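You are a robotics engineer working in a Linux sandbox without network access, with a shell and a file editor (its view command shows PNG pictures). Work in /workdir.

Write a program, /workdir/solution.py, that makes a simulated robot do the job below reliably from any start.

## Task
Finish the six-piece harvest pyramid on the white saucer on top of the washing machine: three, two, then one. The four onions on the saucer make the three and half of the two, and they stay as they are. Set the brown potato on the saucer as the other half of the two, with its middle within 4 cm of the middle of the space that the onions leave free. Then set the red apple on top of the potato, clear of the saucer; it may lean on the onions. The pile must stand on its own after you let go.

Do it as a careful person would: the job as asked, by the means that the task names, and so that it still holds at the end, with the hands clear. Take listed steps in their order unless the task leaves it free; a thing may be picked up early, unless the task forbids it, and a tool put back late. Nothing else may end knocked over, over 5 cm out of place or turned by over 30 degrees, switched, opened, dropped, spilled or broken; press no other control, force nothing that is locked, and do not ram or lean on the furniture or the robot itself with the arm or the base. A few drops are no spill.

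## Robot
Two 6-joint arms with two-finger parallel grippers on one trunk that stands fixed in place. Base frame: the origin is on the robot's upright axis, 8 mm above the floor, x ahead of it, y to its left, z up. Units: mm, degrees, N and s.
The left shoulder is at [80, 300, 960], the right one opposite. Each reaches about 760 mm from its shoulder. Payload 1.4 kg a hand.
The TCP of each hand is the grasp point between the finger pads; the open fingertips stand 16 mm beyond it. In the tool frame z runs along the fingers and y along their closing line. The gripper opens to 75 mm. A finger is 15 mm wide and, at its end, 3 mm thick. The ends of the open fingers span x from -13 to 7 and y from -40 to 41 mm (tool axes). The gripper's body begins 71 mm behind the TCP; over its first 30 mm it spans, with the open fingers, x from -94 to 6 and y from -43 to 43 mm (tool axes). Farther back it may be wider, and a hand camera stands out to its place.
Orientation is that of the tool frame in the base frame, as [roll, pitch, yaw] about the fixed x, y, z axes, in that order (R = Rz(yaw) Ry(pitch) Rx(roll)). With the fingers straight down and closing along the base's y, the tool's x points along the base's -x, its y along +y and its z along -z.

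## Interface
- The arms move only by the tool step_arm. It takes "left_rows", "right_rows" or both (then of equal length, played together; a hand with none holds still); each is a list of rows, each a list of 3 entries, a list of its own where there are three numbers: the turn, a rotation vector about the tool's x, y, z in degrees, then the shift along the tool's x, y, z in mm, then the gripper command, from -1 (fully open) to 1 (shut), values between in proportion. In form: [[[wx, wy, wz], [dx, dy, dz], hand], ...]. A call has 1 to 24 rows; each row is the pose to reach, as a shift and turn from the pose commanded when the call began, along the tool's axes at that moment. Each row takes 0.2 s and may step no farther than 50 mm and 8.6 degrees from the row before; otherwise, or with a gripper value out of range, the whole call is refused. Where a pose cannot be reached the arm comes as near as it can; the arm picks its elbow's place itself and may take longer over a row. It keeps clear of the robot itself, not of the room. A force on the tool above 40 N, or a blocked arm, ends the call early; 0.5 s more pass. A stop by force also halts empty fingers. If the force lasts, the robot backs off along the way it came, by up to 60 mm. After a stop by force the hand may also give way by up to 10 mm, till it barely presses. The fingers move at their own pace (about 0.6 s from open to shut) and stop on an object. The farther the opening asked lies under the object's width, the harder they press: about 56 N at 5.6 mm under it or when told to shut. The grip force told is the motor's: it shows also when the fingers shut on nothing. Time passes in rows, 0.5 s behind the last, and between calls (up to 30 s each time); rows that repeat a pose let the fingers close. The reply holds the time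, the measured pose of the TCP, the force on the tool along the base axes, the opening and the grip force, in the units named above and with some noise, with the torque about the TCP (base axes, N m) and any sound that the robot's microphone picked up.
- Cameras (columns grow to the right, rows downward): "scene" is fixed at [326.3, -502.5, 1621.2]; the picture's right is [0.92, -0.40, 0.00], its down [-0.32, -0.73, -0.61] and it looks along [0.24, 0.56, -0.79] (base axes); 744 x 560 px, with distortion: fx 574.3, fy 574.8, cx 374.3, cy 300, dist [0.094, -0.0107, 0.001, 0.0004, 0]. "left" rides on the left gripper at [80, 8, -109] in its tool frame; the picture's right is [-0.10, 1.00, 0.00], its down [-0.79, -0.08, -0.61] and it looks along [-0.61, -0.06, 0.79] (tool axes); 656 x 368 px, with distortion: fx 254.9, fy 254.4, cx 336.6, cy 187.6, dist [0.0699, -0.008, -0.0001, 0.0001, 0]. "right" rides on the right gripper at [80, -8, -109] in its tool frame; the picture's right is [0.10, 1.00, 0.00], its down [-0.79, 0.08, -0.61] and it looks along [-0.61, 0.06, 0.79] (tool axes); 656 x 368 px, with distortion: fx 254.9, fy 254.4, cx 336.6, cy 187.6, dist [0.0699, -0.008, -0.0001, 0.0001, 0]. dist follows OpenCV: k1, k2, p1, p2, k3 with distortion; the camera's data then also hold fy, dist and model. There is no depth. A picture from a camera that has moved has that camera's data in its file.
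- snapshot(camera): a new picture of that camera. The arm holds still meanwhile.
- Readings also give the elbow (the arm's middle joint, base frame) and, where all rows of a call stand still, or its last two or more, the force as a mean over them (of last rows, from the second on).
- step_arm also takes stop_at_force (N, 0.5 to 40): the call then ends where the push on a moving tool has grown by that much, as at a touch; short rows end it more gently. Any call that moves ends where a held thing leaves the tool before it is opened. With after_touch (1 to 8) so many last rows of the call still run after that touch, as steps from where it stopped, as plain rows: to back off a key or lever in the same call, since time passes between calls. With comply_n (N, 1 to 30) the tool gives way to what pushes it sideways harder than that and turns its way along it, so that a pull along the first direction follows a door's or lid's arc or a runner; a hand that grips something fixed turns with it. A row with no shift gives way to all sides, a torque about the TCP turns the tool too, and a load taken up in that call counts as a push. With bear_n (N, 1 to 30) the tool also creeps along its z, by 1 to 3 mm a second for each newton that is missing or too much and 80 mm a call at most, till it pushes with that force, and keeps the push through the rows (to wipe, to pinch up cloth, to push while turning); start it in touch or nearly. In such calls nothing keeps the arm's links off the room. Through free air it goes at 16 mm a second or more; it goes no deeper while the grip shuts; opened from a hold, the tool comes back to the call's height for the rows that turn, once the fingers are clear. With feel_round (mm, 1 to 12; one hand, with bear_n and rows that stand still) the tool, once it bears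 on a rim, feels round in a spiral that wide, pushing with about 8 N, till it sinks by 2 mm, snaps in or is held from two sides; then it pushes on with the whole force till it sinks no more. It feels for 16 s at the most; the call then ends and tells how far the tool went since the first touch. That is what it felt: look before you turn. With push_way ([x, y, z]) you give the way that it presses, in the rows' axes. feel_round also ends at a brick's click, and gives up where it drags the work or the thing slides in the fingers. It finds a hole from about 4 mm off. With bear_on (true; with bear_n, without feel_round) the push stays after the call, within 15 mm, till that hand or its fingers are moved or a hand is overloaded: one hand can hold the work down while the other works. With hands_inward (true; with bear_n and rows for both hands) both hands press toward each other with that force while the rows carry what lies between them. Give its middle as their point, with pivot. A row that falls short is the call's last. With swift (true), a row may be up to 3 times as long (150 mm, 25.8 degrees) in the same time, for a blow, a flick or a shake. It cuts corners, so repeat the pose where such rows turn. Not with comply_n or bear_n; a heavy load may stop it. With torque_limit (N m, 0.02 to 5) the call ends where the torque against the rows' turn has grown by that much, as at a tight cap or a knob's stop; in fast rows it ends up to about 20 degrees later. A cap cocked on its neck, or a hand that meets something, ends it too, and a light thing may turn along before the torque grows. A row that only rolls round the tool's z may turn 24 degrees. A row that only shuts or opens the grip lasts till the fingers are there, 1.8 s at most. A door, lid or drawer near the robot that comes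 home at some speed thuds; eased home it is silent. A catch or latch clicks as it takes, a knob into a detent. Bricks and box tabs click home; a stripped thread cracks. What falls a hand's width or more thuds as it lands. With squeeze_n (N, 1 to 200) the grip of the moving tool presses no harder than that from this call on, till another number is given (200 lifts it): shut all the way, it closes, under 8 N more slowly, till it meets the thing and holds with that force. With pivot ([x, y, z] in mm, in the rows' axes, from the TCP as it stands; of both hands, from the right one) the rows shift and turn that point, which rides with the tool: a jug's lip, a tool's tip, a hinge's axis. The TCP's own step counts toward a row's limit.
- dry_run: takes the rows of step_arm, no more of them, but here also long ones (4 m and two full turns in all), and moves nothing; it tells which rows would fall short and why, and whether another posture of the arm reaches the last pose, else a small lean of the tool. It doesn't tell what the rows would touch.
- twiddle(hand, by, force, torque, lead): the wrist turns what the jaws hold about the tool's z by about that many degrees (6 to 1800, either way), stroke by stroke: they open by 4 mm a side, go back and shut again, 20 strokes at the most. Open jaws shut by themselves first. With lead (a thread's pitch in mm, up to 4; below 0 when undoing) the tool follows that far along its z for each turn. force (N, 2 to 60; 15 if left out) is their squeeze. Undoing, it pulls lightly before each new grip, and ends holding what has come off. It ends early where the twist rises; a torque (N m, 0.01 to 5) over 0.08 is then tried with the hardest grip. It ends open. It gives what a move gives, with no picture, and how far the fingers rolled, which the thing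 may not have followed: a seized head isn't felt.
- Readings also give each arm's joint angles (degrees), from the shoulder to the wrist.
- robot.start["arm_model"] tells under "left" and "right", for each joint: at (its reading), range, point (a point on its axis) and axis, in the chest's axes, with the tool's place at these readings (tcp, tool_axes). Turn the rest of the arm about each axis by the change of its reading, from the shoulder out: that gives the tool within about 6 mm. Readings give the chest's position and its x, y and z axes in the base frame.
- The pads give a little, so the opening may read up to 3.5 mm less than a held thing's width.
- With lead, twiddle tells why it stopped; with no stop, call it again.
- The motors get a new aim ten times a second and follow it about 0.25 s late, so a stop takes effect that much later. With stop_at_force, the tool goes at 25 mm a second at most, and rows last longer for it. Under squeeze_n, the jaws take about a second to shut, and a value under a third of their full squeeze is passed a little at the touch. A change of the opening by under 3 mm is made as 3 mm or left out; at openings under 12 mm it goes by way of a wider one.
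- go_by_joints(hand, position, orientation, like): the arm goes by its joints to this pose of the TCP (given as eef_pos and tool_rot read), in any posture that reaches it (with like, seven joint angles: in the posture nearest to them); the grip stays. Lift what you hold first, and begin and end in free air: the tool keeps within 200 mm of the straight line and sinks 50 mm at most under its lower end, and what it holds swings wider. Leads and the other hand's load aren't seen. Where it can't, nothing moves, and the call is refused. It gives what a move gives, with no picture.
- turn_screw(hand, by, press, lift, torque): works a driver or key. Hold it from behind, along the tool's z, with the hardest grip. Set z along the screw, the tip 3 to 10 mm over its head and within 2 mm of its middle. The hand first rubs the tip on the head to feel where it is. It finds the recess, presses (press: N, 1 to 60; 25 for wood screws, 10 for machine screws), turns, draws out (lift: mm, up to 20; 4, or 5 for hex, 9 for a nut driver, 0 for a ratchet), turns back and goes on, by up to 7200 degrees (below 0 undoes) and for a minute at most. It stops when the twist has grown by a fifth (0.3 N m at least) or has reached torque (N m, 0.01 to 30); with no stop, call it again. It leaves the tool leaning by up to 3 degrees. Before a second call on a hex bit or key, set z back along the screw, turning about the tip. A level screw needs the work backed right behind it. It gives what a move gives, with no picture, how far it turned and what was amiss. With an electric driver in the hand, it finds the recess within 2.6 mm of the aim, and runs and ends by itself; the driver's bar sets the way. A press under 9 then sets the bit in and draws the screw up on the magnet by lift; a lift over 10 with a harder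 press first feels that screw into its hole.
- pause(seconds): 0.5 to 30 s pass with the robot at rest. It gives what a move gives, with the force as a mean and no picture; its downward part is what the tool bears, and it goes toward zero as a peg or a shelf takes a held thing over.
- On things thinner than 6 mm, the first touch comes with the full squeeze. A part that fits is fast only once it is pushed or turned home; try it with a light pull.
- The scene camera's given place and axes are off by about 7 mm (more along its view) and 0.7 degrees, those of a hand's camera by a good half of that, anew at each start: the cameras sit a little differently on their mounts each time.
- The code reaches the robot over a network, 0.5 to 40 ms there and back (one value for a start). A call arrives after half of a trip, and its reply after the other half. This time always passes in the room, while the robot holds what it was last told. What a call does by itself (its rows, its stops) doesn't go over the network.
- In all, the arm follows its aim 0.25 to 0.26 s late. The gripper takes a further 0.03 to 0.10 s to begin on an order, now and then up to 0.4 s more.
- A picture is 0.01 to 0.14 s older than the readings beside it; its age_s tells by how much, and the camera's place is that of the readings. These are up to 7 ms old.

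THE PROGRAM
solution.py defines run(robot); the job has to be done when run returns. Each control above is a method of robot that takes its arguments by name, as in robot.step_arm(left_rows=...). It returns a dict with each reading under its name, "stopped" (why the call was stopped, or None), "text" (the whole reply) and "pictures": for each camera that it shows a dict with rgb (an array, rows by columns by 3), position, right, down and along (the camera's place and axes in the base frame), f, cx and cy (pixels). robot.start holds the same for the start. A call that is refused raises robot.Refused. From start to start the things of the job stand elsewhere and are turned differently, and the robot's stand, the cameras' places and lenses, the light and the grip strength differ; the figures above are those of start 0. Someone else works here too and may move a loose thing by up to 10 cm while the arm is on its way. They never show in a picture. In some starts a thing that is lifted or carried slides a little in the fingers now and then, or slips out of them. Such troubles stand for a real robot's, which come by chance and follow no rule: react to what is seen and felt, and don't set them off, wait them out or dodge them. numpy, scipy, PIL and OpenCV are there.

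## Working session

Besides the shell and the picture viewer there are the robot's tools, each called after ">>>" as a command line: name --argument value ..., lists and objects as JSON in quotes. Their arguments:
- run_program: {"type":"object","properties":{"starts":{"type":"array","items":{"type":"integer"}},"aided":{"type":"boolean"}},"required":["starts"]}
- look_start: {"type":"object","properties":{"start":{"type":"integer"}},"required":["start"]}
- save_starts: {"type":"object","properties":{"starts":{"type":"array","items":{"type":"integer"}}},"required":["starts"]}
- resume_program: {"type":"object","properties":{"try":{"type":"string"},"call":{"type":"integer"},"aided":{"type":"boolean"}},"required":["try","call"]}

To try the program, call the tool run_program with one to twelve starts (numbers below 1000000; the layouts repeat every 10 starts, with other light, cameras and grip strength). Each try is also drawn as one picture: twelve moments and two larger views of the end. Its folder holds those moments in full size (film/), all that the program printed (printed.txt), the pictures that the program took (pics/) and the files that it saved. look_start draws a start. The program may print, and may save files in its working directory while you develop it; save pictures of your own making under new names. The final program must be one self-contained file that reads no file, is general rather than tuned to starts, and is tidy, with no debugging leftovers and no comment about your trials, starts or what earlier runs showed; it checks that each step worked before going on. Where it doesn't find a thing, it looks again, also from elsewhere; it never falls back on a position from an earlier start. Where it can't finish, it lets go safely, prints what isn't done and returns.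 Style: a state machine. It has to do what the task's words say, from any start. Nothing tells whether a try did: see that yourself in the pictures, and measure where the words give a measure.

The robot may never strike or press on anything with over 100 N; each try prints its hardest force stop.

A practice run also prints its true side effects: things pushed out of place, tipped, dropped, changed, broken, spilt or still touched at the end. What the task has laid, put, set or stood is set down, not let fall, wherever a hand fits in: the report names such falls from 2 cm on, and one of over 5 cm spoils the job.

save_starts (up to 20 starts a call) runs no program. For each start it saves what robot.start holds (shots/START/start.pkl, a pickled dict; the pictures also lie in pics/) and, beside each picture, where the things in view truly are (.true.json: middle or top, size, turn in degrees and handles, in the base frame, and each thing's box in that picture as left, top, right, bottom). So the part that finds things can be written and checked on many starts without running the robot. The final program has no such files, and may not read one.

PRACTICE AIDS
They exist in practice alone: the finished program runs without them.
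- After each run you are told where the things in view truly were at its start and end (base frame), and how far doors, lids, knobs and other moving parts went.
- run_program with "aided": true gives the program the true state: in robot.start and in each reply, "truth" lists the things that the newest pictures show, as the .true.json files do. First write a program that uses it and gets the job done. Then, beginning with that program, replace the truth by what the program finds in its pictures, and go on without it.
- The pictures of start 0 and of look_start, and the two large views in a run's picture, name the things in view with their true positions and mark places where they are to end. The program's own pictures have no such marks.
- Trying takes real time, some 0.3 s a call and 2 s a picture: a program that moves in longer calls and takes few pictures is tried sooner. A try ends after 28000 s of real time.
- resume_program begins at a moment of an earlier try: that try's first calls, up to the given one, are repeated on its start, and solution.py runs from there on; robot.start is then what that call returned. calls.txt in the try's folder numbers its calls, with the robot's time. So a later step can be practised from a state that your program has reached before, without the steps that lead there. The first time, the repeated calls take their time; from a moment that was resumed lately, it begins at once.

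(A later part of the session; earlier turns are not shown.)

```bash
cd /workdir && wc -l src/*.py && cat build.sh && cat src/1_geometry.py src/2_vision.py
```

```text
  106 src/1_geometry.py
  238 src/2_vision.py
  205 src/3_arm.py
  122 src/4_plan.py
  294 src/5_job.py
  965 total
#!/bin/bash
cd /workdir; if [ "$1" = final ]; then cat src/[1-5]*.py > solution.py; else cat src/[1-5]*.py dev/harness.py > solution.py; fi; python3 -m py_compile solution.py; wc -l solution.py
"""Finish the harvest pyramid: the potato beside the onions, then the apple on the potato.

The job is a state machine (class Job). Things are simple round models, fitted to their
outlines in the pictures. All cameras are tied to one map by the things they see, so that their own
errors and those of the arms drop out. Units are mm, degrees and N.
"""
from collections import Counter, namedtuple

import cv2
import numpy as np
from scipy.ndimage import map_coordinates
from scipy.optimize import least_squares
from scipy.spatial.transform import Rotation

# ---------------------------------------------------------------------------- geometry

UP = np.array([0.0, 0.0, 1.0])


def length(vectors):
    return np.linalg.norm(vectors, axis=-1)


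def unit(vectors):
    return vectors / length(vectors)[..., None]


def rotation(vector):
    return cv2.Rodrigues(np.radians(vector))[0]


def rotation_vector(matrix):
    return np.degrees(Rotation.from_matrix(matrix).as_rotvec())


def heading(azimuth):
    return rotation(azimuth * UP)[:, 0]


def azimuth_of(vector):
    return np.degrees(np.arctan2(vector[1], vector[0]))


def line_angle(first, second):
    """The turn from the second to the first of two undirected lines."""
    return (first - second + 90) % 180 - 90


def tool_axes(azimuth, tilt):
    """Fingers raised by tilt from straight down toward azimuth, their closing line level."""
    return rotation(azimuth * UP) @ rotation([0.0, -tilt, 0.0]) @ np.diag([-1.0, 1.0, -1.0])


def lattice(half, step):
    """Shifts that fill a box of these half sizes."""
    ticks = [np.arange(-(h // step), h // step + 1) * step for h in half]
    return np.array(np.meshgrid(*ticks), float).reshape(3, -1).T


# ---------------------------------------------------------------------------- the things

# half: half the length, width and height; profile: the girth at the heights of LEVELS;
# red: how much a red skin speaks for the kind.
Kind = namedtuple("Kind", "name half profile red")
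LEVELS = np.array([-1.0, -0.85, -0.6, -0.3, 0.0, 0.3, 0.6, 0.85, 1.0])
OVAL = (0.15, 0.55, 0.81, 0.96, 1.0, 0.96, 0.81, 0.55, 0.15)
POTATO = Kind("potato", (36.0, 26.0, 23.0), OVAL, -1.0)
APPLE = Kind("apple", (33.5, 33.5, 31.0), (0.24, 0.5, 0.71, 0.86, 0.96, 1.0, 0.94, 0.76, 0.48), 0.5)
ONION = Kind("onion", (29.0, 29.0, 26.0), (0.41, 0.72, 0.92, 1.0, 0.92, 0.68, 0.38, 0.15, 0.02), 0.0)
NUT = Kind("nut", (17.0, 17.0, 15.5), OVAL, 0.0)

WASHER_HEIGHT = 850.0  # the standard size, as a first guess for the cameras to correct
SAUCER_RADIUS = 92.0
SAUCER_HEIGHT = 28.0
# From the saucer's middle: the row of three, the fourth onion, and the potato's place, which
# lies a little outward in the free space to leave room for the fingers.
ONION_PATTERN = np.array([[17.5, 61, 0], [22, 0, 0], [17.5, -61, 0], [-33.5, -34.5, 0]])
POTATO_PLACE = np.array([-48.0, 38.0, 0.0])


class Thing(namedtuple("Thing", "kind at yaw")):
    def extent(self, directions):
        """How far the thing reaches from its middle along each direction."""
        local = directions @ rotation(self.yaw * UP) * self.kind.half
        return np.max(length(local[:, :2])[:, None] * self.kind.profile
                      + local[:, 2:] * LEVELS, axis=1)

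    def shifted(self, shift):
        return self._replace(at=self.at + shift)


def stands_on(upper, lower):
    offset = upper.at - lower.at
    return length(offset[:2]) < 30 and offset[2] > 38


def middle_of(group):
    return np.mean([thing.at for thing in group], axis=0)


def moved(group, shift, turn=0.0):
    """The group, shifted and turned about its middle as one body."""
    middle, spin = middle_of(group), rotation(turn * UP)
    return [Thing(t.kind, middle + shift + spin @ (t.at - middle), t.yaw + turn) for t in group]


# ---------------------------------------------------------------------------- pictures

P = dict(neg=0.3, blush=0.7, lum=0.4, min=0.08, sat=0.15, near=0.7, behind=20, rob=2.0, pw=0.35, w=0.5)
RANGE_DOUBT = 0.035  # the share by which a distance, judged from one picture, may be off
Fit = namedtuple("Fit", "shift turn covariance share")


def pixels(image, places):
    return map_coordinates(image, [places[..., 1], places[..., 0]], order=1, cval=0.0)


class View:
    """One picture. The produce is told from the grey washer by its warm colour."""

    def __init__(self, picture, wobble):
        self.eye = np.array(picture["position"], float)
        self.axes = np.array([picture["right"], picture["down"], picture["along"]], float).T
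        self.focal = np.array([picture["f"], picture.get("fy", picture["f"])])
        self.centre = np.array([picture["cx"], picture["cy"]])
        self.distortion = np.array(picture.get("dist", np.zeros(5)), float)
        self.wobble = np.radians(wobble)  # how far the axes may be off

        rgb = cv2.GaussianBlur(np.asarray(picture["rgb"], np.float32), (0, 0), 0.8)
        rgb = np.maximum(rgb - np.float32(0.6 * np.percentile(rgb[::4, ::4], 0.3)), 5)
        tints = (rgb / rgb.mean(2, keepdims=True))[::4, ::4].reshape(-1, 3)
        white = np.median(tints, axis=0)
        for _ in range(3):
            nearest = np.argsort(length(tints - white))[:len(tints) // 3]
            white = np.median(tints[nearest], axis=0)
        red, green, blue = np.moveaxis(rgb / white, 2, 0)
        grey = (red + green + blue) / 3
        self.brightness = np.log(grey + 10)
        self.warmth = (red - blue) / grey
        self.blush = (red - 2 * green + blue) / grey
        self.produce = np.clip((self.warmth - 0.12) / 0.17, 0, 1)
        self.redness = np.clip((self.blush - 0.25 * self.warmth) / 0.2, 0, 1) * self.produce
        self.open_range = np.full(grey.shape, np.inf, np.float32)  # how far each pixel can see

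    def project(self, points):
        local = (points - self.eye) @ self.axes
        plane = np.clip(local[..., :2] / np.maximum(local[..., 2:], 1), -1.8, 1.8)
        r2 = (plane ** 2).sum(-1, keepdims=True)
        bend = 1 + r2 * (self.distortion[0] + r2 * self.distortion[1])
        return plane * bend * self.focal + self.centre

    def hide(self, corners):
        """Disregard what lies behind the convex body with these corners."""
        cover = np.full_like(self.open_range, np.inf)
        hull = cv2.convexHull(np.int32(self.project(corners).round()))
        cv2.fillConvexPoly(cover, hull, length(corners - self.eye).mean() + 30)
        self.open_range = np.minimum(self.open_range, cover)

    def outline(self, thing, count=48, scale=1.0):
        """Pixels round the thing; its middle may be an array of many places."""
        angles = np.linspace(0, 2 * np.pi, count, endpoint=False)[:, None]

        def spokes(sight):
            side = unit(np.cross(sight, UP) + 1e-9)
            return side * np.cos(angles) + np.cross(side, unit(sight)) * np.sin(angles)

        sights = (thing.at - self.eye)[..., None, :]
        sight = sights.reshape(-1, 3).mean(0)
        extents = thing.extent(spokes(sight) - sight * np.mean(thing.kind.half) / (sight @ sight))
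        radii = np.min(extents / np.maximum(np.cos(angles - angles.T), 1e-3), axis=1)
        return self.project(self.eye + sights + scale * radii[:, None] * spokes(sights))

    def clear_of(self, others, distance=1e3):
        """The pixels that show what is at this distance, and none of the others."""
        mask = np.float32(self.open_range > distance)
        for thing in others:
            cv2.fillPoly(mask, [np.int32(self.outline(thing, scale=1.08).round())], 0)
        return mask

    def scores(self, group, shifts, others=()):
        """For each shift, how well the group fits there: warm inside, and plain around."""
        clear = self.clear_of(others, length(middle_of(group) + shifts.mean(0) - self.eye))
        plain = (1 - 2 * self.produce) * clear + 0.4 * (1 - clear)
        total = np.zeros(len(shifts))
        for thing in group:
            skin = (2 * self.produce - 1 + thing.kind.red * self.redness) * clear
            for image, scale in ((skin, 0.45), (skin, 0.88), (plain, 1.17)):
                total += pixels(image, self.outline(thing.shifted(shifts), 12, scale)).mean(1)
        return total / (3 * len(group))

    def warm_at(self, group, shifts):
        """For each shift, how many of the group's middles fall on produce."""
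        return sum(pixels(self.produce, self.project(thing.at + shifts)) for thing in group)

    def clutter(self, points):
        """The strongest contrast at these points, which is low on a bare surface."""
        smooth = cv2.GaussianBlur(self.brightness, (0, 0), 1.5)
        calm = (1 - np.hypot(*np.gradient(smooth))) * self.clear_of([])
        return 1 - np.percentile(pixels(calm, self.project(points)), 1)

    def edges(self, thing, others, reach):
        """Where the thing ends near its outline: spoke numbers, pixels and normals."""
        line = self.outline(thing)
        spokes = line - line.mean(0)
        normals = unit((np.roll(line, -1, 0) - np.roll(line, 1, 0))[:, ::-1] * [1, -1] + 1e-9)
        normals *= np.sign((spokes * normals).sum())
        span, width = max(2, round(reach * length(spokes).mean())), 5
        steps = np.arange(-2 * span - width, 2 * span + width + 1) / 2
        offsets = steps[width:-width] + 0.25
        places = line[:, None] + normals[:, None] * steps[:, None]

        def drops(image):
            sums = np.cumsum(pixels(image, places), axis=1) / width
            return 2 * sums[:, width:-width] - sums[:, :-2 * width] - sums[:, 2 * width:]

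        cooling = drops(self.warmth)
        strength = length(np.dstack([np.maximum(cooling, -P['neg'] * cooling), P['blush'] * drops(self.blush),
                                     P['lum'] * drops(self.brightness)]))
        peaks = (strength > np.roll(strength, 1, 1)) & (strength > np.roll(strength, -1, 1))
        peaks[:, [0, -1]] = False
        merit = (peaks & (strength > P['min'])) * strength / (strength + P['sat'])
        merit *= np.exp(-P['near'] * (offsets / span) ** 2)
        found = line + normals * offsets[merit.argmax(1), None]
        distance = length(thing.at - self.eye)
        clear = self.clear_of([t for t in others if length(t.at - self.eye) < distance + P['behind']], distance)
        good = (merit.max(1) > 0) & (pixels(clear, line) * pixels(clear, found + 3 * normals) > 0.99)
        return np.flatnonzero(good), found[good], normals[good]

    def fit(self, group, others, doubt, turn_doubt=10.0):
        """Find the group within about twice the doubt of its place. None if it isn't there."""
        doubt = np.ones(3) * doubt
        shifts = lattice(2 * doubt, max(3.0, doubt.max() / 3))
        scores = self.scores(group, shifts, others)
        best = np.argmax(scores - 0.01 * length(shifts / doubt) ** 2)
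        if scores[best] < 0.25:
            return None
        # The unknowns: shift, turn, and how much blur and odd shape swell the outline.
        pixel = length(middle_of(group) - self.eye) / self.focal[0]
        spread = np.r_[doubt, turn_doubt, 0.5 + 0.5 * pixel]
        unknowns = np.r_[shifts[best], 0.0, 0.0]

        def errors(x, edges):
            return np.concatenate([
                pixel * ((found - self.outline(thing)[spokes]) * normals).sum(1) - x[4]
                for thing, (spokes, found, normals) in zip(moved(group, x[:3], x[3]), edges)])

        def weighted(x, edges):
            off = errors(x, edges) / P['rob']
            return np.r_[P['w'] * off / (1 + off ** 2) ** P['pw'], x / spread]

        for reach in (0.35, 0.25, 0.18):
            trial = moved(group, unknowns[:3], unknowns[3])
            edges = [self.edges(thing, [*others, *trial[:i], *trial[i + 1:]], reach)
                     for i, thing in enumerate(trial)]
            if len(errors(unknowns, edges)) < 10:
                return None
            result = least_squares(weighted, unknowns, args=(edges,), ftol=1e-4)
            unknowns = result.x
        share = np.sum(np.abs(errors(unknowns, edges)) < 3) / (48 * len(group))
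        covariance = np.linalg.inv(result.jac.T @ result.jac)[:3, :3]
        return Fit(unknowns[:3], unknowns[3], covariance, share)


def anchor(view, group, others, doubt):
    """Shift the camera so that it sees the group where the map has it. Gives the shift."""
    fit = view.fit(group, others, doubt, turn_doubt=3.0)
    if fit is None or fit.share < 0.15:
        return None
    view.eye = view.eye - fit.shift
    return -fit.shift


def locate(thing, views, others, doubt, landmark):
    """The thing at the place on which the views agree; they are anchored at the landmark."""
    prior = np.diag(np.ones(3) / np.square(doubt))
    weight, pull, turns = prior.copy(), np.zeros(3), []
    for view in views:
        fit = view.fit([thing], others, doubt, turn_doubt=20.0)
        if fit is None or fit.share < 0.25:
            continue
        sureness = np.linalg.inv(fit.covariance)
        sight = thing.at - view.eye
        slack = (np.eye(3) * (0.5 + view.wobble * length(thing.at - landmark)) ** 2
                 + np.outer(sight, sight) * RANGE_DOUBT ** 2)
        damping = np.linalg.inv(np.eye(3) + (sureness - prior) @ slack)
        weight += damping @ (sureness - prior)
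        pull += damping @ sureness @ fit.shift
        turns.append(fit.turn)
    return moved([thing], np.linalg.solve(weight, pull), np.mean(turns))[0] if turns else None


def best_match(groups, shifts, views, others, least):
    """Try each group at each shift. Gives the best one, if its scores add up to the least."""
    best = None
    for group in groups:
        warm = np.max([view.warm_at(group, shifts) for view in views], axis=0)
        likely = shifts[warm > len(group) - 0.5]
        if len(likely):
            scores = sum(view.scores(group, likely, others) for view in views)
            if scores.max() > least:
                least, best = scores.max(), moved(group, likely[scores.argmax()])
    P['score'] = least
    return best


def best_turned(thing, views, others):
    """The thing, turned as the views show it, each at a place of its own choice."""
    shifts = lattice((15, 15, 6), 3)
    return max((thing._replace(yaw=yaw) for yaw in range(0, 180, 15)),
               key=lambda trial: sum(view.scores([trial], shifts, others).max() for view in views))


class Saucer:
    """The saucer and the washer's top, as they follow from the four onions."""

    def __init__(self, onions):
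        self.onions = onions
        along = unit(onions[0].at - onions[2].at)
        across = np.cross(along, UP)
        across *= np.sign(across @ (onions[1].at - onions[3].at))
        axes = np.array([across, along, UP]).T
        self.middle = middle_of(onions) - axes @ ONION_PATTERN.mean(0) - ONION.half[2] * UP
        self.free_space = self.middle + axes @ (ONION_PATTERN[3] * [1, -1, 1])
        self.potato_place = self.middle + axes @ POTATO_PLACE + POTATO.half[2] * UP
        self.top = self.middle[2] - SAUCER_HEIGHT

    def fills_space(self, thing):
        return length((thing.at - self.free_space)[:2]) < 32

    def beyond_rim(self, points):
        return length((points - self.middle)[..., :2]) - SAUCER_RADIUS

    def distance(self, points):
        return np.hypot(np.maximum(self.beyond_rim(points), 0),
                        np.maximum(points[..., 2] - self.middle[2], 0))

    def resting_places(self, kind):
        """Where the middle of such a thing may be: on the top, the saucer or the pile."""
        places = self.middle + lattice((400, 450, 0), 6) + kind.half[2] * UP
        inside = self.beyond_rim(places) < 0
        on_pile = places[inside & (kind is APPLE)] + 2 * POTATO.half[2] * UP
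        return np.r_[places[~inside] - SAUCER_HEIGHT * UP, places[inside], on_pile]
```

```bash
cd /workdir && cat src/3_arm.py src/4_plan.py
```

```text
# ---------------------------------------------------------------------------- the arms

FULL_GAP = 75.0
SQUEEZE = 20.0
DROOP = 3.5  # the soft arm points this much lower than it reads
LEAST_ELBOW = 27.0  # nearer to straight, the elbow no longer steers the hand
FRICTION_PLAY = np.array([0.15, 0.65, 0.45, 0.4, 0.2, 0.15])  # a joint trails its aim by this
LEAST_TRAVEL = np.array([0.08, 0.25, 0.12, 0.12, 0.08, 0.08])  # less is no change of direction
MOST_LEAD = 4.0
# The open finger at +y in tool axes: the edge that its camera sees, and the rest of its hull.
FINGER_EDGE = np.array([[-31, 37.5, -22], [-10.5, 37.5, 12], [4.8, 37.5, 16], [6.2, 39.9, 16],
                        [6.5, 44.9, -12.6], [6.5, 54.7, -36]])
FINGER_ROOT = np.array([[6, 62, -58], [6, 37.5, -58], [-45, 37.5, -58], [-45, 62, -58]])
PALM = lattice((1, 1, 1), 1) * [50, 62, 20] + [-44, 0, -82]
CAMERA = np.array([80.0, 0.0, -109.0])
MOUNT_ERRORS = lattice((9, 9, 7.5), 0.75) * [1, 1, 2]  # in the camera's axes


class Halted(Exception):
    """A move ended early or was refused."""


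class Linkage:
    """The kinematics of one arm."""

    def __init__(self, start, side):
        model = start["arm_model"][side]
        chest, origin = np.array(start["chest axes"]), np.array(start["chest position"])
        self.joints = [i for i, (low, high) in enumerate(model["range"]) if high > low]
        self.home = np.array(model["at"], float)[self.joints]
        self.low, self.high = (np.array(model["range"], float)[self.joints] + [4, -4]).T
        self.low[2] = LEAST_ELBOW
        self.points = np.array(model["point"])[self.joints] @ chest + origin
        self.hinges = np.array(model["axis"])[self.joints] @ chest
        self.tcp = np.array(model["tcp"]) @ chest + origin
        self.axes = (np.array(model["tool_axes"]) @ chest).T

    def forward(self, angles):
        """The TCP, the tool's axes and the Jacobian."""
        spin, shift, hinges, points = np.eye(3), np.zeros(3), [], []
        for hinge, point, change in zip(self.hinges, self.points, angles - self.home):
            hinges.append(spin @ hinge)
            points.append(spin @ point + shift)
            spin = spin @ rotation(hinge * change)
            shift = points[-1] - spin @ point
        tcp = spin @ self.tcp + shift
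        return tcp, spin @ self.axes, np.c_[np.radians(np.cross(hinges, tcp - points)), hinges].T

    def solve(self, tcp, axes, angles, slack=0.0):
        """The joint angles nearest to this pose, and by how much they miss it."""
        low, high = self.low - slack, self.high + slack
        scale = np.array([1, 1, 1, 3.5, 3.5, 3.5])
        for _ in range(25):
            now, now_axes, jacobian = self.forward(angles)
            error = np.r_[tcp - now, rotation_vector(axes @ now_axes.T)] * scale
            if length(error) < 0.1:
                break
            jacobian *= scale[:, None]
            urge = jacobian.T @ error
            jacobian *= np.where(urge < 0, angles > low, angles < high)
            step = np.linalg.solve(jacobian.T @ jacobian + 0.01 * np.eye(6), jacobian.T @ error)
            angles = np.clip(angles + step / max(1, np.abs(step).max() / 25), low, high)
        return angles, length(error)


class Arm:
    """One arm with its hand and camera. Places are those of the map."""

    def __init__(self, robot, side):
        self.robot, self.side = robot, side
        self.outward = 1 if side == "left" else -1
        self.linkage = Linkage(robot.start, side)
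        self.drift = np.zeros(3)  # from where the TCP is read to where it is in the map
        self.read(robot.start)
        self.aim = self.angles.copy()
        self.ways = np.zeros(6)
        self.grip = -1.0
        self.mount_scores = -1e-4 * length(MOUNT_ERRORS)

    @property
    def at(self):
        return self.tcp + self.drift

    @property
    def droop(self):
        return rotation(DROOP * heading(self.bearing(self.tcp) + 90))

    @property
    def holding(self):
        return self.grip == 1.0 and self.gap > 35

    def bearing(self, place):
        return azimuth_of(place - self.linkage.points[0])

    def read(self, reply):
        self.tcp = np.array(reply[self.side + "_eef_pos"], float)
        self.axes = Rotation.from_euler("xyz", reply[self.side + "_tool_rot"], True).as_matrix()
        self.gap = reply[self.side + "_finger_gap"]
        angles = np.array(reply[self.side + "_joint angles"], float)[self.linkage.joints]
        self.angles = self.linkage.solve(self.tcp, self.axes, angles, slack=11.0)[0]

    def play(self, aims, **options):
        """Command these joint angles one after the other."""
        for first in range(0, len(aims), 24):
            batch = aims[first:first + 24]
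            origin, axes, _ = self.linkage.forward(self.aim)
            rows = [[rotation_vector(axes.T @ turned).tolist(), ((tcp - origin) @ axes).tolist(),
                     self.grip] for tcp, turned, _ in map(self.linkage.forward, batch)]
            try:
                reply = self.robot.step_arm(**{self.side + "_rows": rows}, **options)
            except self.robot.Refused as refusal:
                raise Halted(str(refusal)) from refusal
            self.read(reply)
            self.aim = (self.angles if reply["stopped"] else batch[-1]).copy()
            if reply["stopped"]:
                raise Halted(reply["stopped"])

    def move(self, poses, step=25.0, lead=None):
        """Go straight through the poses, aiming ahead by what weight and friction take away."""
        lead = np.clip(self.aim - self.angles if lead is None else lead, -MOST_LEAD, MOST_LEAD)
        place, axes, angles, mark, aims = self.at, self.axes, self.angles, self.angles, []
        for next_place, next_axes in poses:
            shift, turn = next_place - place, rotation_vector(next_axes @ axes.T)
            count = int(max(length(shift) / step, length(turn) / 5)) + 1
            for part in np.arange(1, count + 1) / count:
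                angles, _ = self.linkage.solve(place + part * shift - self.drift,
                                               rotation(part * turn) @ axes, angles)
                going = np.abs(angles - mark) > LEAST_TRAVEL
                ways = np.where(going, np.sign(angles - mark), self.ways)
                lead = lead + FRICTION_PLAY * (ways - self.ways)
                self.ways, mark = ways, np.where(going, angles, mark)
                aims.append(angles + lead)
            place, axes = next_place, next_axes
        self.play(aims)

    def settle(self, place, axes, step=12.0, tolerance=1.5):
        """Move, and correct until the readings agree. Tells whether the hand got there."""
        for _ in range(4):
            self.move([(place, axes)], step)
            if np.all(np.abs(self.at - place) < np.array([1, 1, 2]) * tolerance):
                break
        return length(self.at - place) < 6 + tolerance

    def open(self, gap=FULL_GAP):
        self.grip = max(-1.0, 1 - 2 * gap / FULL_GAP)
        self.play([self.aim])

    def shut(self):
        self.grip = 1.0
        self.play([self.aim], squeeze_n=SQUEEZE)

    def touch_down(self, place, axes):
        """Sink toward the place until something bears the load.

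        Gives the lead that the joints had in free air, or None if nothing was met.
        """
        step, stalled = 2.5, 0.0
        lead = self.aim - self.angles
        for _ in range(40):
            height = self.at[2]
            below = np.r_[place[:2], height - step]
            if stalled:
                lower, _ = self.linkage.solve(below - self.drift, self.axes, self.angles, slack=5.0)
                self.play([self.aim + lower - self.angles])
            else:
                self.move([(below, axes)])
            if height - self.at[2] > step / 2:
                stalled, lead = 0.0, self.aim - self.angles
            else:
                stalled += step
            if stalled >= (10 if self.at[2] < place[2] + 4 else 17):
                return lead
            if self.at[2] < place[2] - 25:
                break
        return None

    def look(self):
        """A view from the hand's camera, placed by its fingers and corrected for the droop."""
        view = View(self.robot.snapshot(camera=self.side)["pictures"][self.side], wobble=1.5)
        if self.gap > FULL_GAP - 0.7:
            self.mount_scores += self.finger_contrast(view)
        view.eye += view.axes @ MOUNT_ERRORS[self.mount_scores.argmax()]
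        self.hide_hand(view, self.tcp, self.axes)
        view.eye, view.axes = self.at + self.droop @ (view.eye - self.tcp), self.droop @ view.axes
        return view

    def hide_hand(self, view, place, axes):
        finger = np.r_[FINGER_EDGE, FINGER_ROOT] - [0, (FULL_GAP - self.gap) / 2, 0]
        for corners in (finger, finger * [1, -1, 1], PALM):
            view.hide(place + corners @ axes.T)

    def finger_contrast(self, view):
        """For each error of the camera's mount, the contrast along the open fingers' edges."""
        brightness, total = view.brightness, np.zeros(len(MOUNT_ERRORS))
        for mirror in ([1, 1, 1], [1, -1, 1]):
            corners = self.tcp + (FINGER_EDGE * mirror) @ self.axes.T
            for start, end in zip(corners, corners[1:]):
                points = np.linspace(start, end, int(length(end - start) / 2.5) + 2)
                normal = 1.3 * unit(view.project(end) - view.project(start))[::-1] * [1, -1]
                places = view.project(points[:, None] - MOUNT_ERRORS @ view.axes.T)
                steps = pixels(brightness, places + normal) - pixels(brightness, places - normal)
                total += np.sqrt(np.abs(steps) + 0.02).sum(0)
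        return total


# ---------------------------------------------------------------------------- planning

# One way of one hand. The tilt stays the same throughout, so that the thing comes down on the
# side that it lay on. final is False where it is only handed on by way of the washer's top.
Transfer = namedtuple("Transfer", "arm thing pick_axes goal place_axes final")

LOOK_DISTANCES = (105.0, 45.0)
GRIP_DEPTH = 3.0  # the thing's middle lies this far beyond the TCP
GRIP_RISE = 3.0  # and this far under it
CAMERA_MARGIN = 19.0
# Spheres (x, y, z, radius) in tool axes that cover a shut finger, and the rest of the hand.
FINGER_SPHERES = np.array([[-3, 1, 10, 7], [-8, 2, -8, 12], [-14, 6, -32, 18], [-14, 14, -62, 22]])
BODY_SPHERES = np.array([[-44, 0, -100, 50], [-44, 0, -170, 50], [45, 0, -115, 14], [*CAMERA, 24]])


def grip_point(middle, axes):
    return middle - GRIP_DEPTH * axes[:, 2] + GRIP_RISE * UP


class Planner:
    """Chooses hands, grips and paths that keep clear of the saucer and of the other things."""

    def __init__(self, saucer, obstacles):
        self.saucer, self.obstacles = saucer, obstacles

    def room(self, points, radii):
        distances = [length(points - t.at) - t.kind.half[0] for t in self.obstacles]
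        return np.min(np.array([self.saucer.distance(points), *distances]) - radii)

    def hand_room(self, place, axes, gap):
        finger = FINGER_SPHERES + [0, gap / 2, 0, 0]
        spheres = np.r_[finger, finger * [1, -1, 1, 1], BODY_SPHERES]
        return self.room(place + spheres[:, :3] @ axes.T, spheres[:, 3])

    def stances(self, arm, middle, tilt, gap):
        """The azimuths from which the hand can be round a thing there, with their costs."""
        found, angles = [], arm.linkage.home
        for swing in np.arange(-64.0, 65.0, 8.0):
            azimuth = arm.bearing(middle) + swing
            axes = tool_axes(azimuth, tilt)
            place = grip_point(middle, axes)
            room = min(self.hand_room(place - back * axes[:, 2], axes, gap)
                       for back in (0, 20, *LOOK_DISTANCES))
            if room < 3 or (place + axes @ CAMERA)[2] < self.saucer.top + CAMERA_MARGIN:
                continue
            angles, miss = arm.linkage.solve(place - arm.drift, axes, angles)
            if miss < 1:
                cost = max(0, 30 - room) ** 2 / 20 + max(0, 68 - angles[2]) ** 2 / 30
                found.append((azimuth, cost + swing ** 2 / 200))
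        return found

    def direct(self, arm, thing, goal, final):
        """The best transfer by this hand and its cost, which is infinite if there is none."""
        best = (np.inf, None)
        outward = azimuth_of(goal - self.saucer.middle)
        for tilt in (25, 32, 40, 46, 51, 55, 58, 60):
            picks = self.stances(arm, thing.at, tilt, FULL_GAP)
            places = picks and self.stances(arm, goal, tilt, 2 * thing.kind.half[1] + 10)
            for pick, pick_cost in picks:
                for place, place_cost in places:
                    cost = pick_cost + place_cost + abs(tilt - 40) / 4
                    if thing.kind is POTATO:
                        askew = line_angle(thing.yaw, pick)
                        cost += askew ** 2 / 60 + line_angle(place + askew, outward) ** 2 / 200
                    if cost < best[0]:
                        best = cost, Transfer(arm, thing, tool_axes(pick, tilt),
                                              goal, tool_axes(place, tilt), final)
        return best

    def bare_spots(self, thing, views):
        """Places for the thing round the saucer that show neither an edge nor anything else."""
        disc = lattice((55, 55, 0), 3)
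        disc = disc[length(disc) < 55] - thing.kind.half[2] * UP
        middle = self.saucer.middle + (thing.kind.half[2] - SAUCER_HEIGHT) * UP
        spots = [middle + (SAUCER_RADIUS + 80) * heading(azimuth) for azimuth in range(0, 360, 10)]
        return [spot for spot in spots if self.room(spot, thing.kind.half[0]) > 35
                and np.median([view.clutter(spot + disc) for view in views]) < 0.03]

    def transfer(self, arms, thing, goal, views):
        """The next transfer that brings the thing to the goal or within the other hand's reach."""
        options = [self.direct(arm, thing, goal, True) for arm in arms]
        if min(cost for cost, _ in options) > 25 and thing.kind is APPLE or not any(
                transfer for _, transfer in options):
            spots = sorted(self.bare_spots(thing, views), key=lambda spot: max(
                length(spot - arm.linkage.points[0]) for arm in arms))
            for spot in spots[:2]:
                for giver, taker in (arms, arms[::-1]):
                    cost, transfer = self.direct(giver, thing, spot, False)
                    if transfer:
                        onward, _ = self.direct(taker, thing._replace(at=spot), goal, True)
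                        options.append((cost + onward + 10, transfer))
        return min(options, key=lambda option: option[0])[1]

    def side_view(self, arm, transfer):
        """A pose from which this hand sees the other one's goal as squarely from the side as it can."""
        for swing, back in ((90, 190), (90, 240), (80, 240), (70, 260), (60, 300), (45, 380)):
            azimuth = azimuth_of(transfer.place_axes[:, 2]) - arm.outward * swing
            place = np.r_[transfer.goal[:2], self.saucer.top + 110 + back / 2] - back * heading(azimuth)
            axes = tool_axes(azimuth, 47)
            angles, miss = arm.linkage.solve(place - arm.drift, axes, arm.angles)
            if miss < 1 and angles[2] > 45:
                break
        return place, axes

    def carry_path(self, arm, kind, end, end_axes):
        """Poses in a straight line to the end, as low as the things on the way allow."""
        turn = rotation_vector(end_axes @ arm.axes.T)
        parts = np.linspace(0, 1, int(length(end - arm.at) / 18) + 2)[1:]
        axes = [rotation(part * turn) @ arm.axes for part in parts]
        places = arm.at + parts[:, None] * (end - arm.at)
        places[:-1, 2] = min(arm.at[2], end[2])
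        for place, turned in zip(places[:-1], axes):
            while min(self.hand_room(place, turned, arm.gap),
                      self.room(place - 5 * UP, np.mean(kind.half))) < 22:
                place += 4 * UP
        heights = places[:, 2]
        heights = np.max(heights - 18 * np.abs(parts - parts[:, None]) * len(parts), axis=1)
        places[:, 2] = np.minimum(np.maximum.accumulate(heights),
                                  np.maximum.accumulate(heights[::-1])[::-1])
        return [*zip(places, axes), (end, end_axes)]
```

```bash
cd /workdir && cat src/5_job.py dev/harness.py
```

```text
# ---------------------------------------------------------------------------- the job

# Where the hands wait and look from: TCP for the left hand, inward turn and tilt.
LOOKOUTS = [((340, 270, 1100), 20, 43), ((300, 330, 1050), 0, 30), ((420, 240, 1130), 5, 46)]
# Where the load is checked on its way down: how far behind and above its goal.
HOVERS = {POTATO: [(45, 60), (12, 22)], APPLE: [(30, 28), (0, 13)]}
MOST_VISITS = 14


class Job:
    """The state machine. Each state is a method that returns the next one, or None at the end."""

    def __init__(self, robot):
        self.robot = robot
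        self.arms = [Arm(robot, "left"), Arm(robot, "right")]
        self.visits = Counter()
        self.lookout = 0
        self.views = []
        self.saucer = None
        self.things = {}
        self.transfer = None
        self.load = np.zeros(3)  # the held thing's middle in tool axes
        self.free_lead = None
        self.undone = "the potato is not on the saucer and the apple is not on it"
        self.trouble = "nothing"

    def run(self):
        state = self.unfold
        while state:
            self.visits[state] += 1
            if self.visits[state] > MOST_VISITS:
                state = self.give_up
            try:
                state = state()
            except Halted as halt:
                state = self.setback(f"a move ended early ({halt})", self.recover)

    # ------------------------------------------------------------------------ helpers

    def setback(self, trouble, state):
        self.trouble = trouble
        print("Setback:", trouble)
        return state

    def others(self, kind):
        return [*self.saucer.onions, *(t for t in self.things.values() if t.kind is not kind)]

    def idle_arm(self):
        return self.arms[self.transfer.arm is self.arms[0]]

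    def planner(self, kind):
        return Planner(self.saucer, self.others(kind))

    def scene_view(self):
        return View(self.robot.snapshot(camera="scene")["pictures"]["scene"], wobble=0.8)

    def park(self, arm):
        place, inward, tilt = LOOKOUTS[self.lookout % len(LOOKOUTS)]
        place = np.array(place) * [1, arm.outward, 1] + arm.drift
        if length(place - arm.at) > 30:
            rise = np.clip(place[2] - 60 - arm.at[2], 0, None)
            back = heading(arm.bearing(arm.at)) * arm.axes[2, 0] * rise / 2
            arm.move([(arm.at + rise * UP + back, arm.axes),
                      (place, tool_axes(-inward * arm.outward, tilt))])

    def find_onions(self, view):
        if self.saucer:
            onions, doubt = self.saucer.onions, (50, 50, 2)
        else:
            patterns = [[Thing(ONION, rotation(yaw * UP) @ (place * [1, mirror, 1]), 0.0)
                         for place in ONION_PATTERN]
                        for mirror in (1, -1) for yaw in range(0, 360, 10)]
            height = WASHER_HEIGHT + SAUCER_HEIGHT + ONION.half[2]
            onions = best_match(patterns, lattice((300, 400, 0), 8) + [620, 0, height], [view], [], 0.42)
            doubt = (15, 15, 6)
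        fit = onions and view.fit(onions, [], doubt)
        return moved(onions, fit.shift, fit.turn) if fit and fit.share > 0.25 else None

    def find(self, kind, known):
        """Search everywhere, except for a potato that is still in its place, maybe half hidden."""
        others = self.others(kind)

        def pinpoint(thing):
            return locate(thing, self.views, others, (9, 9, 3), self.saucer.middle)

        thing = kind is POTATO and known and self.saucer.fills_space(known) and pinpoint(known)
        if thing:
            return thing
        yaws = range(0, 180, 45) if kind is POTATO else [0]
        match = best_match([[Thing(kind, np.zeros(3), yaw)] for yaw in yaws],
                           self.saucer.resting_places(kind), self.views, others, 1.0)
        if match and kind is POTATO:
            match = [best_turned(match[0], self.views, others)]
        return match and pinpoint(match[0])

    def held(self):
        arm, thing = self.transfer.arm, self.transfer.thing
        turn = rotation_vector(arm.axes @ self.transfer.pick_axes.T)[2]
        return Thing(thing.kind, arm.at + arm.axes @ self.load, thing.yaw + turn)

    def see_load(self, view):
        """Measure where the thing sits in the fingers. Tells whether it is there."""
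        fit = view.fit([self.held()], [], 6.0, turn_doubt=20.0)
        if fit:
            self.load = self.load + fit.shift @ self.transfer.arm.axes
        return fit is not None

    def anchor_on_pile(self, view, doubt):
        held = self.held()
        below = [self.things[POTATO]] if held.kind is APPLE else []
        shift = anchor(view, [*self.saucer.onions, *below], [held], doubt)
        if shift is not None and below:
            finer = anchor(view, below, [*self.saucer.onions, held.shifted(shift)], 3.0)
            shift = shift if finer is None else shift + finer
        return shift

    def sight_goal(self):
        """Measure the load against the pile with all cameras. Tells whether that worked."""
        arm = self.transfer.arm
        own = arm.look()
        self.see_load(own)
        views = []
        shift = self.anchor_on_pile(own, (14, 14, 8))
        if shift is not None:
            arm.drift = arm.drift + shift
            views.append(own)
        for view in (self.idle_arm().look(), self.scene_view()):
            if self.anchor_on_pile(view, 3 + 750 * view.wobble) is not None:
                arm.hide_hand(view, arm.at, arm.droop @ arm.axes)
                views.append(view)
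        held = self.held()
        seen = locate(held, views, self.others(held.kind), 8.0,
                      self.saucer.potato_place)
        if seen:
            arm.drift = arm.drift + seen.at - held.at
        return seen is not None or shift is not None

    def hand_place(self, back=0.0, up=0.0):
        """Where the TCP is when the load is this far behind and above its goal."""
        axes = self.transfer.place_axes
        return (self.transfer.goal - axes @ self.load
                - back * heading(azimuth_of(axes[:, 2])) + up * UP)

    def abandon(self, trouble):
        """Bring the load back to where it lay."""
        self.transfer = self.transfer._replace(
            goal=self.transfer.thing.at, place_axes=self.transfer.pick_axes, final=False)
        return self.setback(trouble, self.carry)

    # ------------------------------------------------------------------------ states

    def unfold(self):
        for arm in self.arms:
            arm.move([(arm.at + 130 * UP, tool_axes(-20 * arm.outward, 10))])
            arm.look()
        return self.survey

    def survey(self):
        """With the hands out of the way, map the saucer and the loose things."""
        for arm in self.arms:
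            self.park(arm)
        views = [self.scene_view(), *(arm.look() for arm in self.arms)]
        onions = next(filter(None, map(self.find_onions, views)), None)
        if onions is None:
            return self.setback("the onions are not to be seen", self.look_elsewhere)
        self.saucer = Saucer(onions)
        self.views = [view for view in views if anchor(view, onions, [], 20.0) is not None]
        known, self.things = self.things, {}
        for kind in (POTATO, APPLE, NUT):
            thing = self.find(kind, known.get(kind))
            if thing:
                self.things[kind] = thing
        return self.decide

    def look_elsewhere(self):
        self.lookout += 1
        return self.survey if self.lookout < 2 * len(LOOKOUTS) else self.give_up

    def decide(self):
        """Judge the pile by the survey, and plan the step that is missing."""
        potato, apple = self.things.get(POTATO), self.things.get(APPLE)
        if potato is None:
            return self.setback("the potato is not to be seen", self.look_elsewhere)
        if not self.saucer.fills_space(potato):
            self.undone = "the potato is not in its place and the apple is not on it"
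            thing, goal = potato, self.saucer.potato_place
        else:
            self.undone = "the apple is not on the potato"
            thing, goal = apple, potato.at + (POTATO.half[2] + APPLE.half[2]) * UP
            if apple is None:
                return self.setback("the apple is not to be seen", self.look_elsewhere)
            if stands_on(apple, potato):
                print("The pyramid stands, and the hands are clear.")
                return None
        self.transfer = self.planner(thing.kind).transfer(self.arms, thing, goal, self.views)
        if self.transfer is None:
            return self.setback(f"no hand can reach the {thing.kind.name}", self.look_elsewhere)
        return self.approach

    def approach(self):
        """Close in on the thing, checking at each stop that it is still there."""
        arm, thing, axes = self.transfer[:3]
        place = grip_point(thing.at, axes)
        first = place - LOOK_DISTANCES[0] * axes[:, 2]
        arm.move([(np.r_[first[:2] - 20 * axes[:2, 2], self.saucer.top + 150], axes), (first, axes)])
        for back, doubt in zip(LOOK_DISTANCES, (16.0, 7.0)):
            arm.settle(place - back * axes[:, 2], axes, step=20.0, tolerance=4.0)
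            shift = anchor(arm.look(), [thing], self.others(thing.kind), doubt)
            if shift is None:
                return self.setback(f"the {thing.kind.name} is no longer there", self.survey)
            arm.drift = arm.drift + shift
        return self.grasp

    def grasp(self):
        arm, thing, axes = self.transfer[:3]
        place = grip_point(thing.at, axes)
        arm.settle(place - 35 * axes[:, 2], axes)
        arm.settle(place, axes, step=8.0)
        arm.shut()
        self.load, self.free_lead = (thing.at - arm.at) @ arm.axes, None
        if not arm.holding or not self.see_load(arm.look()) or length(self.load) > 18:
            return self.setback(f"the {thing.kind.name} is not well in the hand", self.release)
        return self.carry

    def carry(self):
        arm, kind = self.transfer.arm, self.transfer.thing.kind
        arm.move([(arm.at + 35 * UP - 12 * arm.axes[:, 2], arm.axes)], step=12.0)
        end = self.hand_place(*HOVERS[kind][0]) if self.transfer.final else self.hand_place(0, 22)
        if arm.holding:
            arm.move(self.planner(kind).carry_path(arm, kind, end, self.transfer.place_axes), 28.0)
        if not arm.holding:
            return self.setback(f"the {kind.name} slipped out", self.recover)
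        return self.align if self.transfer.final else self.lower

    def align(self):
        """Bring the load over its goal by sight."""
        arm, kind, axes = self.transfer.arm, self.transfer.thing.kind, self.transfer.place_axes
        watcher = self.idle_arm()
        watcher.move([self.planner(kind).side_view(watcher, self.transfer)])
        for hover in HOVERS[kind]:
            arm.settle(self.hand_place(*hover), axes, tolerance=3.0)
            if not arm.holding:
                return self.setback(f"the {kind.name} slipped out", self.recover)
            if not self.sight_goal():
                return self.abandon("the pile is not where it was")
        return self.lower

    def lower(self):
        """Set the load down by touch, and check where it rests before letting go."""
        arm, kind, axes = self.transfer.arm, self.transfer.thing.kind, self.transfer.place_axes
        arm.settle(self.hand_place(0, 12 if self.transfer.final else 20), axes, step=6.0)
        self.free_lead = arm.touch_down(self.hand_place(), axes)
        if not self.transfer.final:
            return self.release
        if self.free_lead is not None and self.sight_goal():
            off = self.held().at - self.transfer.goal
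            if length(off[:2]) < (6 if kind is APPLE else 12) and abs(off[2]) < 10:
                return self.release
        arm.move([(arm.at + 22 * UP, axes)], step=8.0, lead=self.free_lead)
        return self.setback(f"the {kind.name} came down beside its place", self.align)

    def release(self):
        arm = self.transfer.arm
        arm.open(arm.gap + 12 if arm.holding else FULL_GAP)
        arm.move([(arm.at - 60 * arm.axes[:, 2], arm.axes)], step=8.0)
        arm.open()
        return self.survey

    def recover(self):
        """After a halt or a slip: go on with what is still held, else clear the hands."""
        if self.transfer and self.transfer.arm.holding:
            return self.carry
        for arm in self.arms:
            if arm.grip > -1:
                arm.move([(arm.at - 50 * arm.axes[:, 2] + 20 * UP, arm.axes)], step=12.0)
                arm.open()
        return self.survey

    def give_up(self):
        try:
            for arm in self.arms:
                if arm.holding:
                    self.abandon(self.trouble)
                    for step in (self.carry, self.lower, self.release):
                        step()
                self.park(arm)
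        except Halted as halt:
            print("The hands could not be cleared:", halt)
        print(f"Not done: {self.undone}. Last trouble: {self.trouble}.")
        return None


def run(robot):
    Job(robot).run()


# ===== dev harness
import pickle, sys, time, traceback
np.set_printoptions(precision=1, suppress=True, linewidth=200)
MOST_VISITS = 7
class Logged:
    def __init__(s, robot):
        s.robot = robot; s.start = robot.start; s.Refused = robot.Refused; s.log = [('start', {}, robot.start)]; s.truth = {}; s.note(robot.start)
    def note(s, r):
        for t in r.get('truth') or []: s.truth[t['name']] = t
        s.t = r.get('t', getattr(s, 't', 0))
    def __getattr__(s, n):
        def call(**kw):
            r = getattr(s.robot, n)(**kw); s.log.append((n, kw, r)); s.note(r); return r
        return call
def instrument(rb):
    def rel(n):
        S = rb.truth['pot saucer']; return (np.array(rb.truth[n]['centre']) - S['centre'] + [0, 0, 14])
    def true():
        if 'pot saucer' not in rb.truth: return ''
        return ' TRUE ' + ' '.join(f"{n[0]} {rel(n)} y{rb.truth[n]['yaw']:.0f} t{rb.truth[n]['tilt']}" for n in ('potato', 'apple') if n in rb.truth)
    def wrap(cls, name, after):
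        f = getattr(cls, name)
        def g(self, *a, **k):
            n0 = len(rb.log)
            if cls is Job: rb.marks.append((name, n0, pickle.dumps(snap(self))))
            r = f(self, *a, **k); after(self, r, *a); return r
        g.__name__ = name; setattr(cls, name, g)
    def snap(j):
        T = lambda t: (t.kind.name, t.at, t.yaw)
        return dict(onions=j.saucer and [T(t) for t in j.saucer.onions], things=[T(t) for t in j.things.values()], load=j.load, truth=rb.truth,
                    transfer=j.transfer and (j.transfer.arm.side, T(j.transfer.thing), *j.transfer[2:]),
                    arms=[{k: (v.astype(np.float32) if k == 'mount_scores' else v) for k, v in vars(a).items() if k not in ('robot', 'linkage')} for a in j.arms])
    rb.marks = []
    def say(*a): print(f'[{len(rb.log) - 1} t{rb.t:.0f}]', *a)
    def surveyed(j, r):
        if j.saucer: say('survey', len(j.views), 'saucer', j.saucer.middle, *[f'{k.name} {t.at - j.saucer.middle + [0, 0, 28]} y{t.yaw:.0f}' for k, t in j.things.items()], true(), *[MOUNT_ERRORS[a.mount_scores.argmax()] for a in j.arms])
    def decided(j, r):
        t = j.transfer
        if r and r.__name__ == 'approach': say('plan', t.arm.side, t.thing.kind.name, 'tilt %.0f az %.0f -> %.0f' % (np.degrees(np.arccos(-t.pick_axes[2, 2])), azimuth_of(t.pick_axes[:, 2]), azimuth_of(t.place_axes[:, 2])), t.goal, t.final)
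    wrap(Job, 'survey', surveyed); wrap(Job, 'decide', decided)
    for n in ('approach', 'grasp', 'carry', 'lower', 'release', 'recover'):
        wrap(Job, n, lambda j, r, n=n: j.transfer and say(n, 'drift', j.transfer.arm.drift, 'load', j.load, 'gap', j.transfer.arm.gap, 'q3 %.0f' % j.transfer.arm.angles[2], true()))
    def sighted(j, r, *a):
        h = j.held(); ref = j.things[POTATO].at if h.kind is APPLE else j.saucer.middle - [0, 0, 28]; e = ''
        if 'pot saucer' in rb.truth: e = f"ERR {h.at - ref - (rel('apple') - rel('potato') if h.kind is APPLE else rel('potato'))}"
        say('  sight', r, h.at - ref, e, 'drift', j.transfer.arm.drift, 'load', j.load)
    wrap(Job, 'sight_goal', sighted)
    wrap(Arm, 'touch_down', lambda a, r, p, *x: say('  touch', r is not None, a.at - p))
def run(robot):
    out = sys.stdout; sys.stdout = open('out.txt', 'w'); rb = Logged(robot); instrument(rb)
    try: Job(rb).run()
    except Exception: traceback.print_exc(file=sys.stdout)
    finally:
        sys.stdout.close(); sys.stdout = out; pickle.dump((rb.log, rb.marks), open('log.pkl', 'wb'))
```

```bash
cd /workdir && ./build.sh && ls runs | tail -3 && df -h . | tail -1
```

```text
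1021 solution.py
011_start37
011_start38
011_start39
/dev/vda        252G  2.7G   79G   4% /
```

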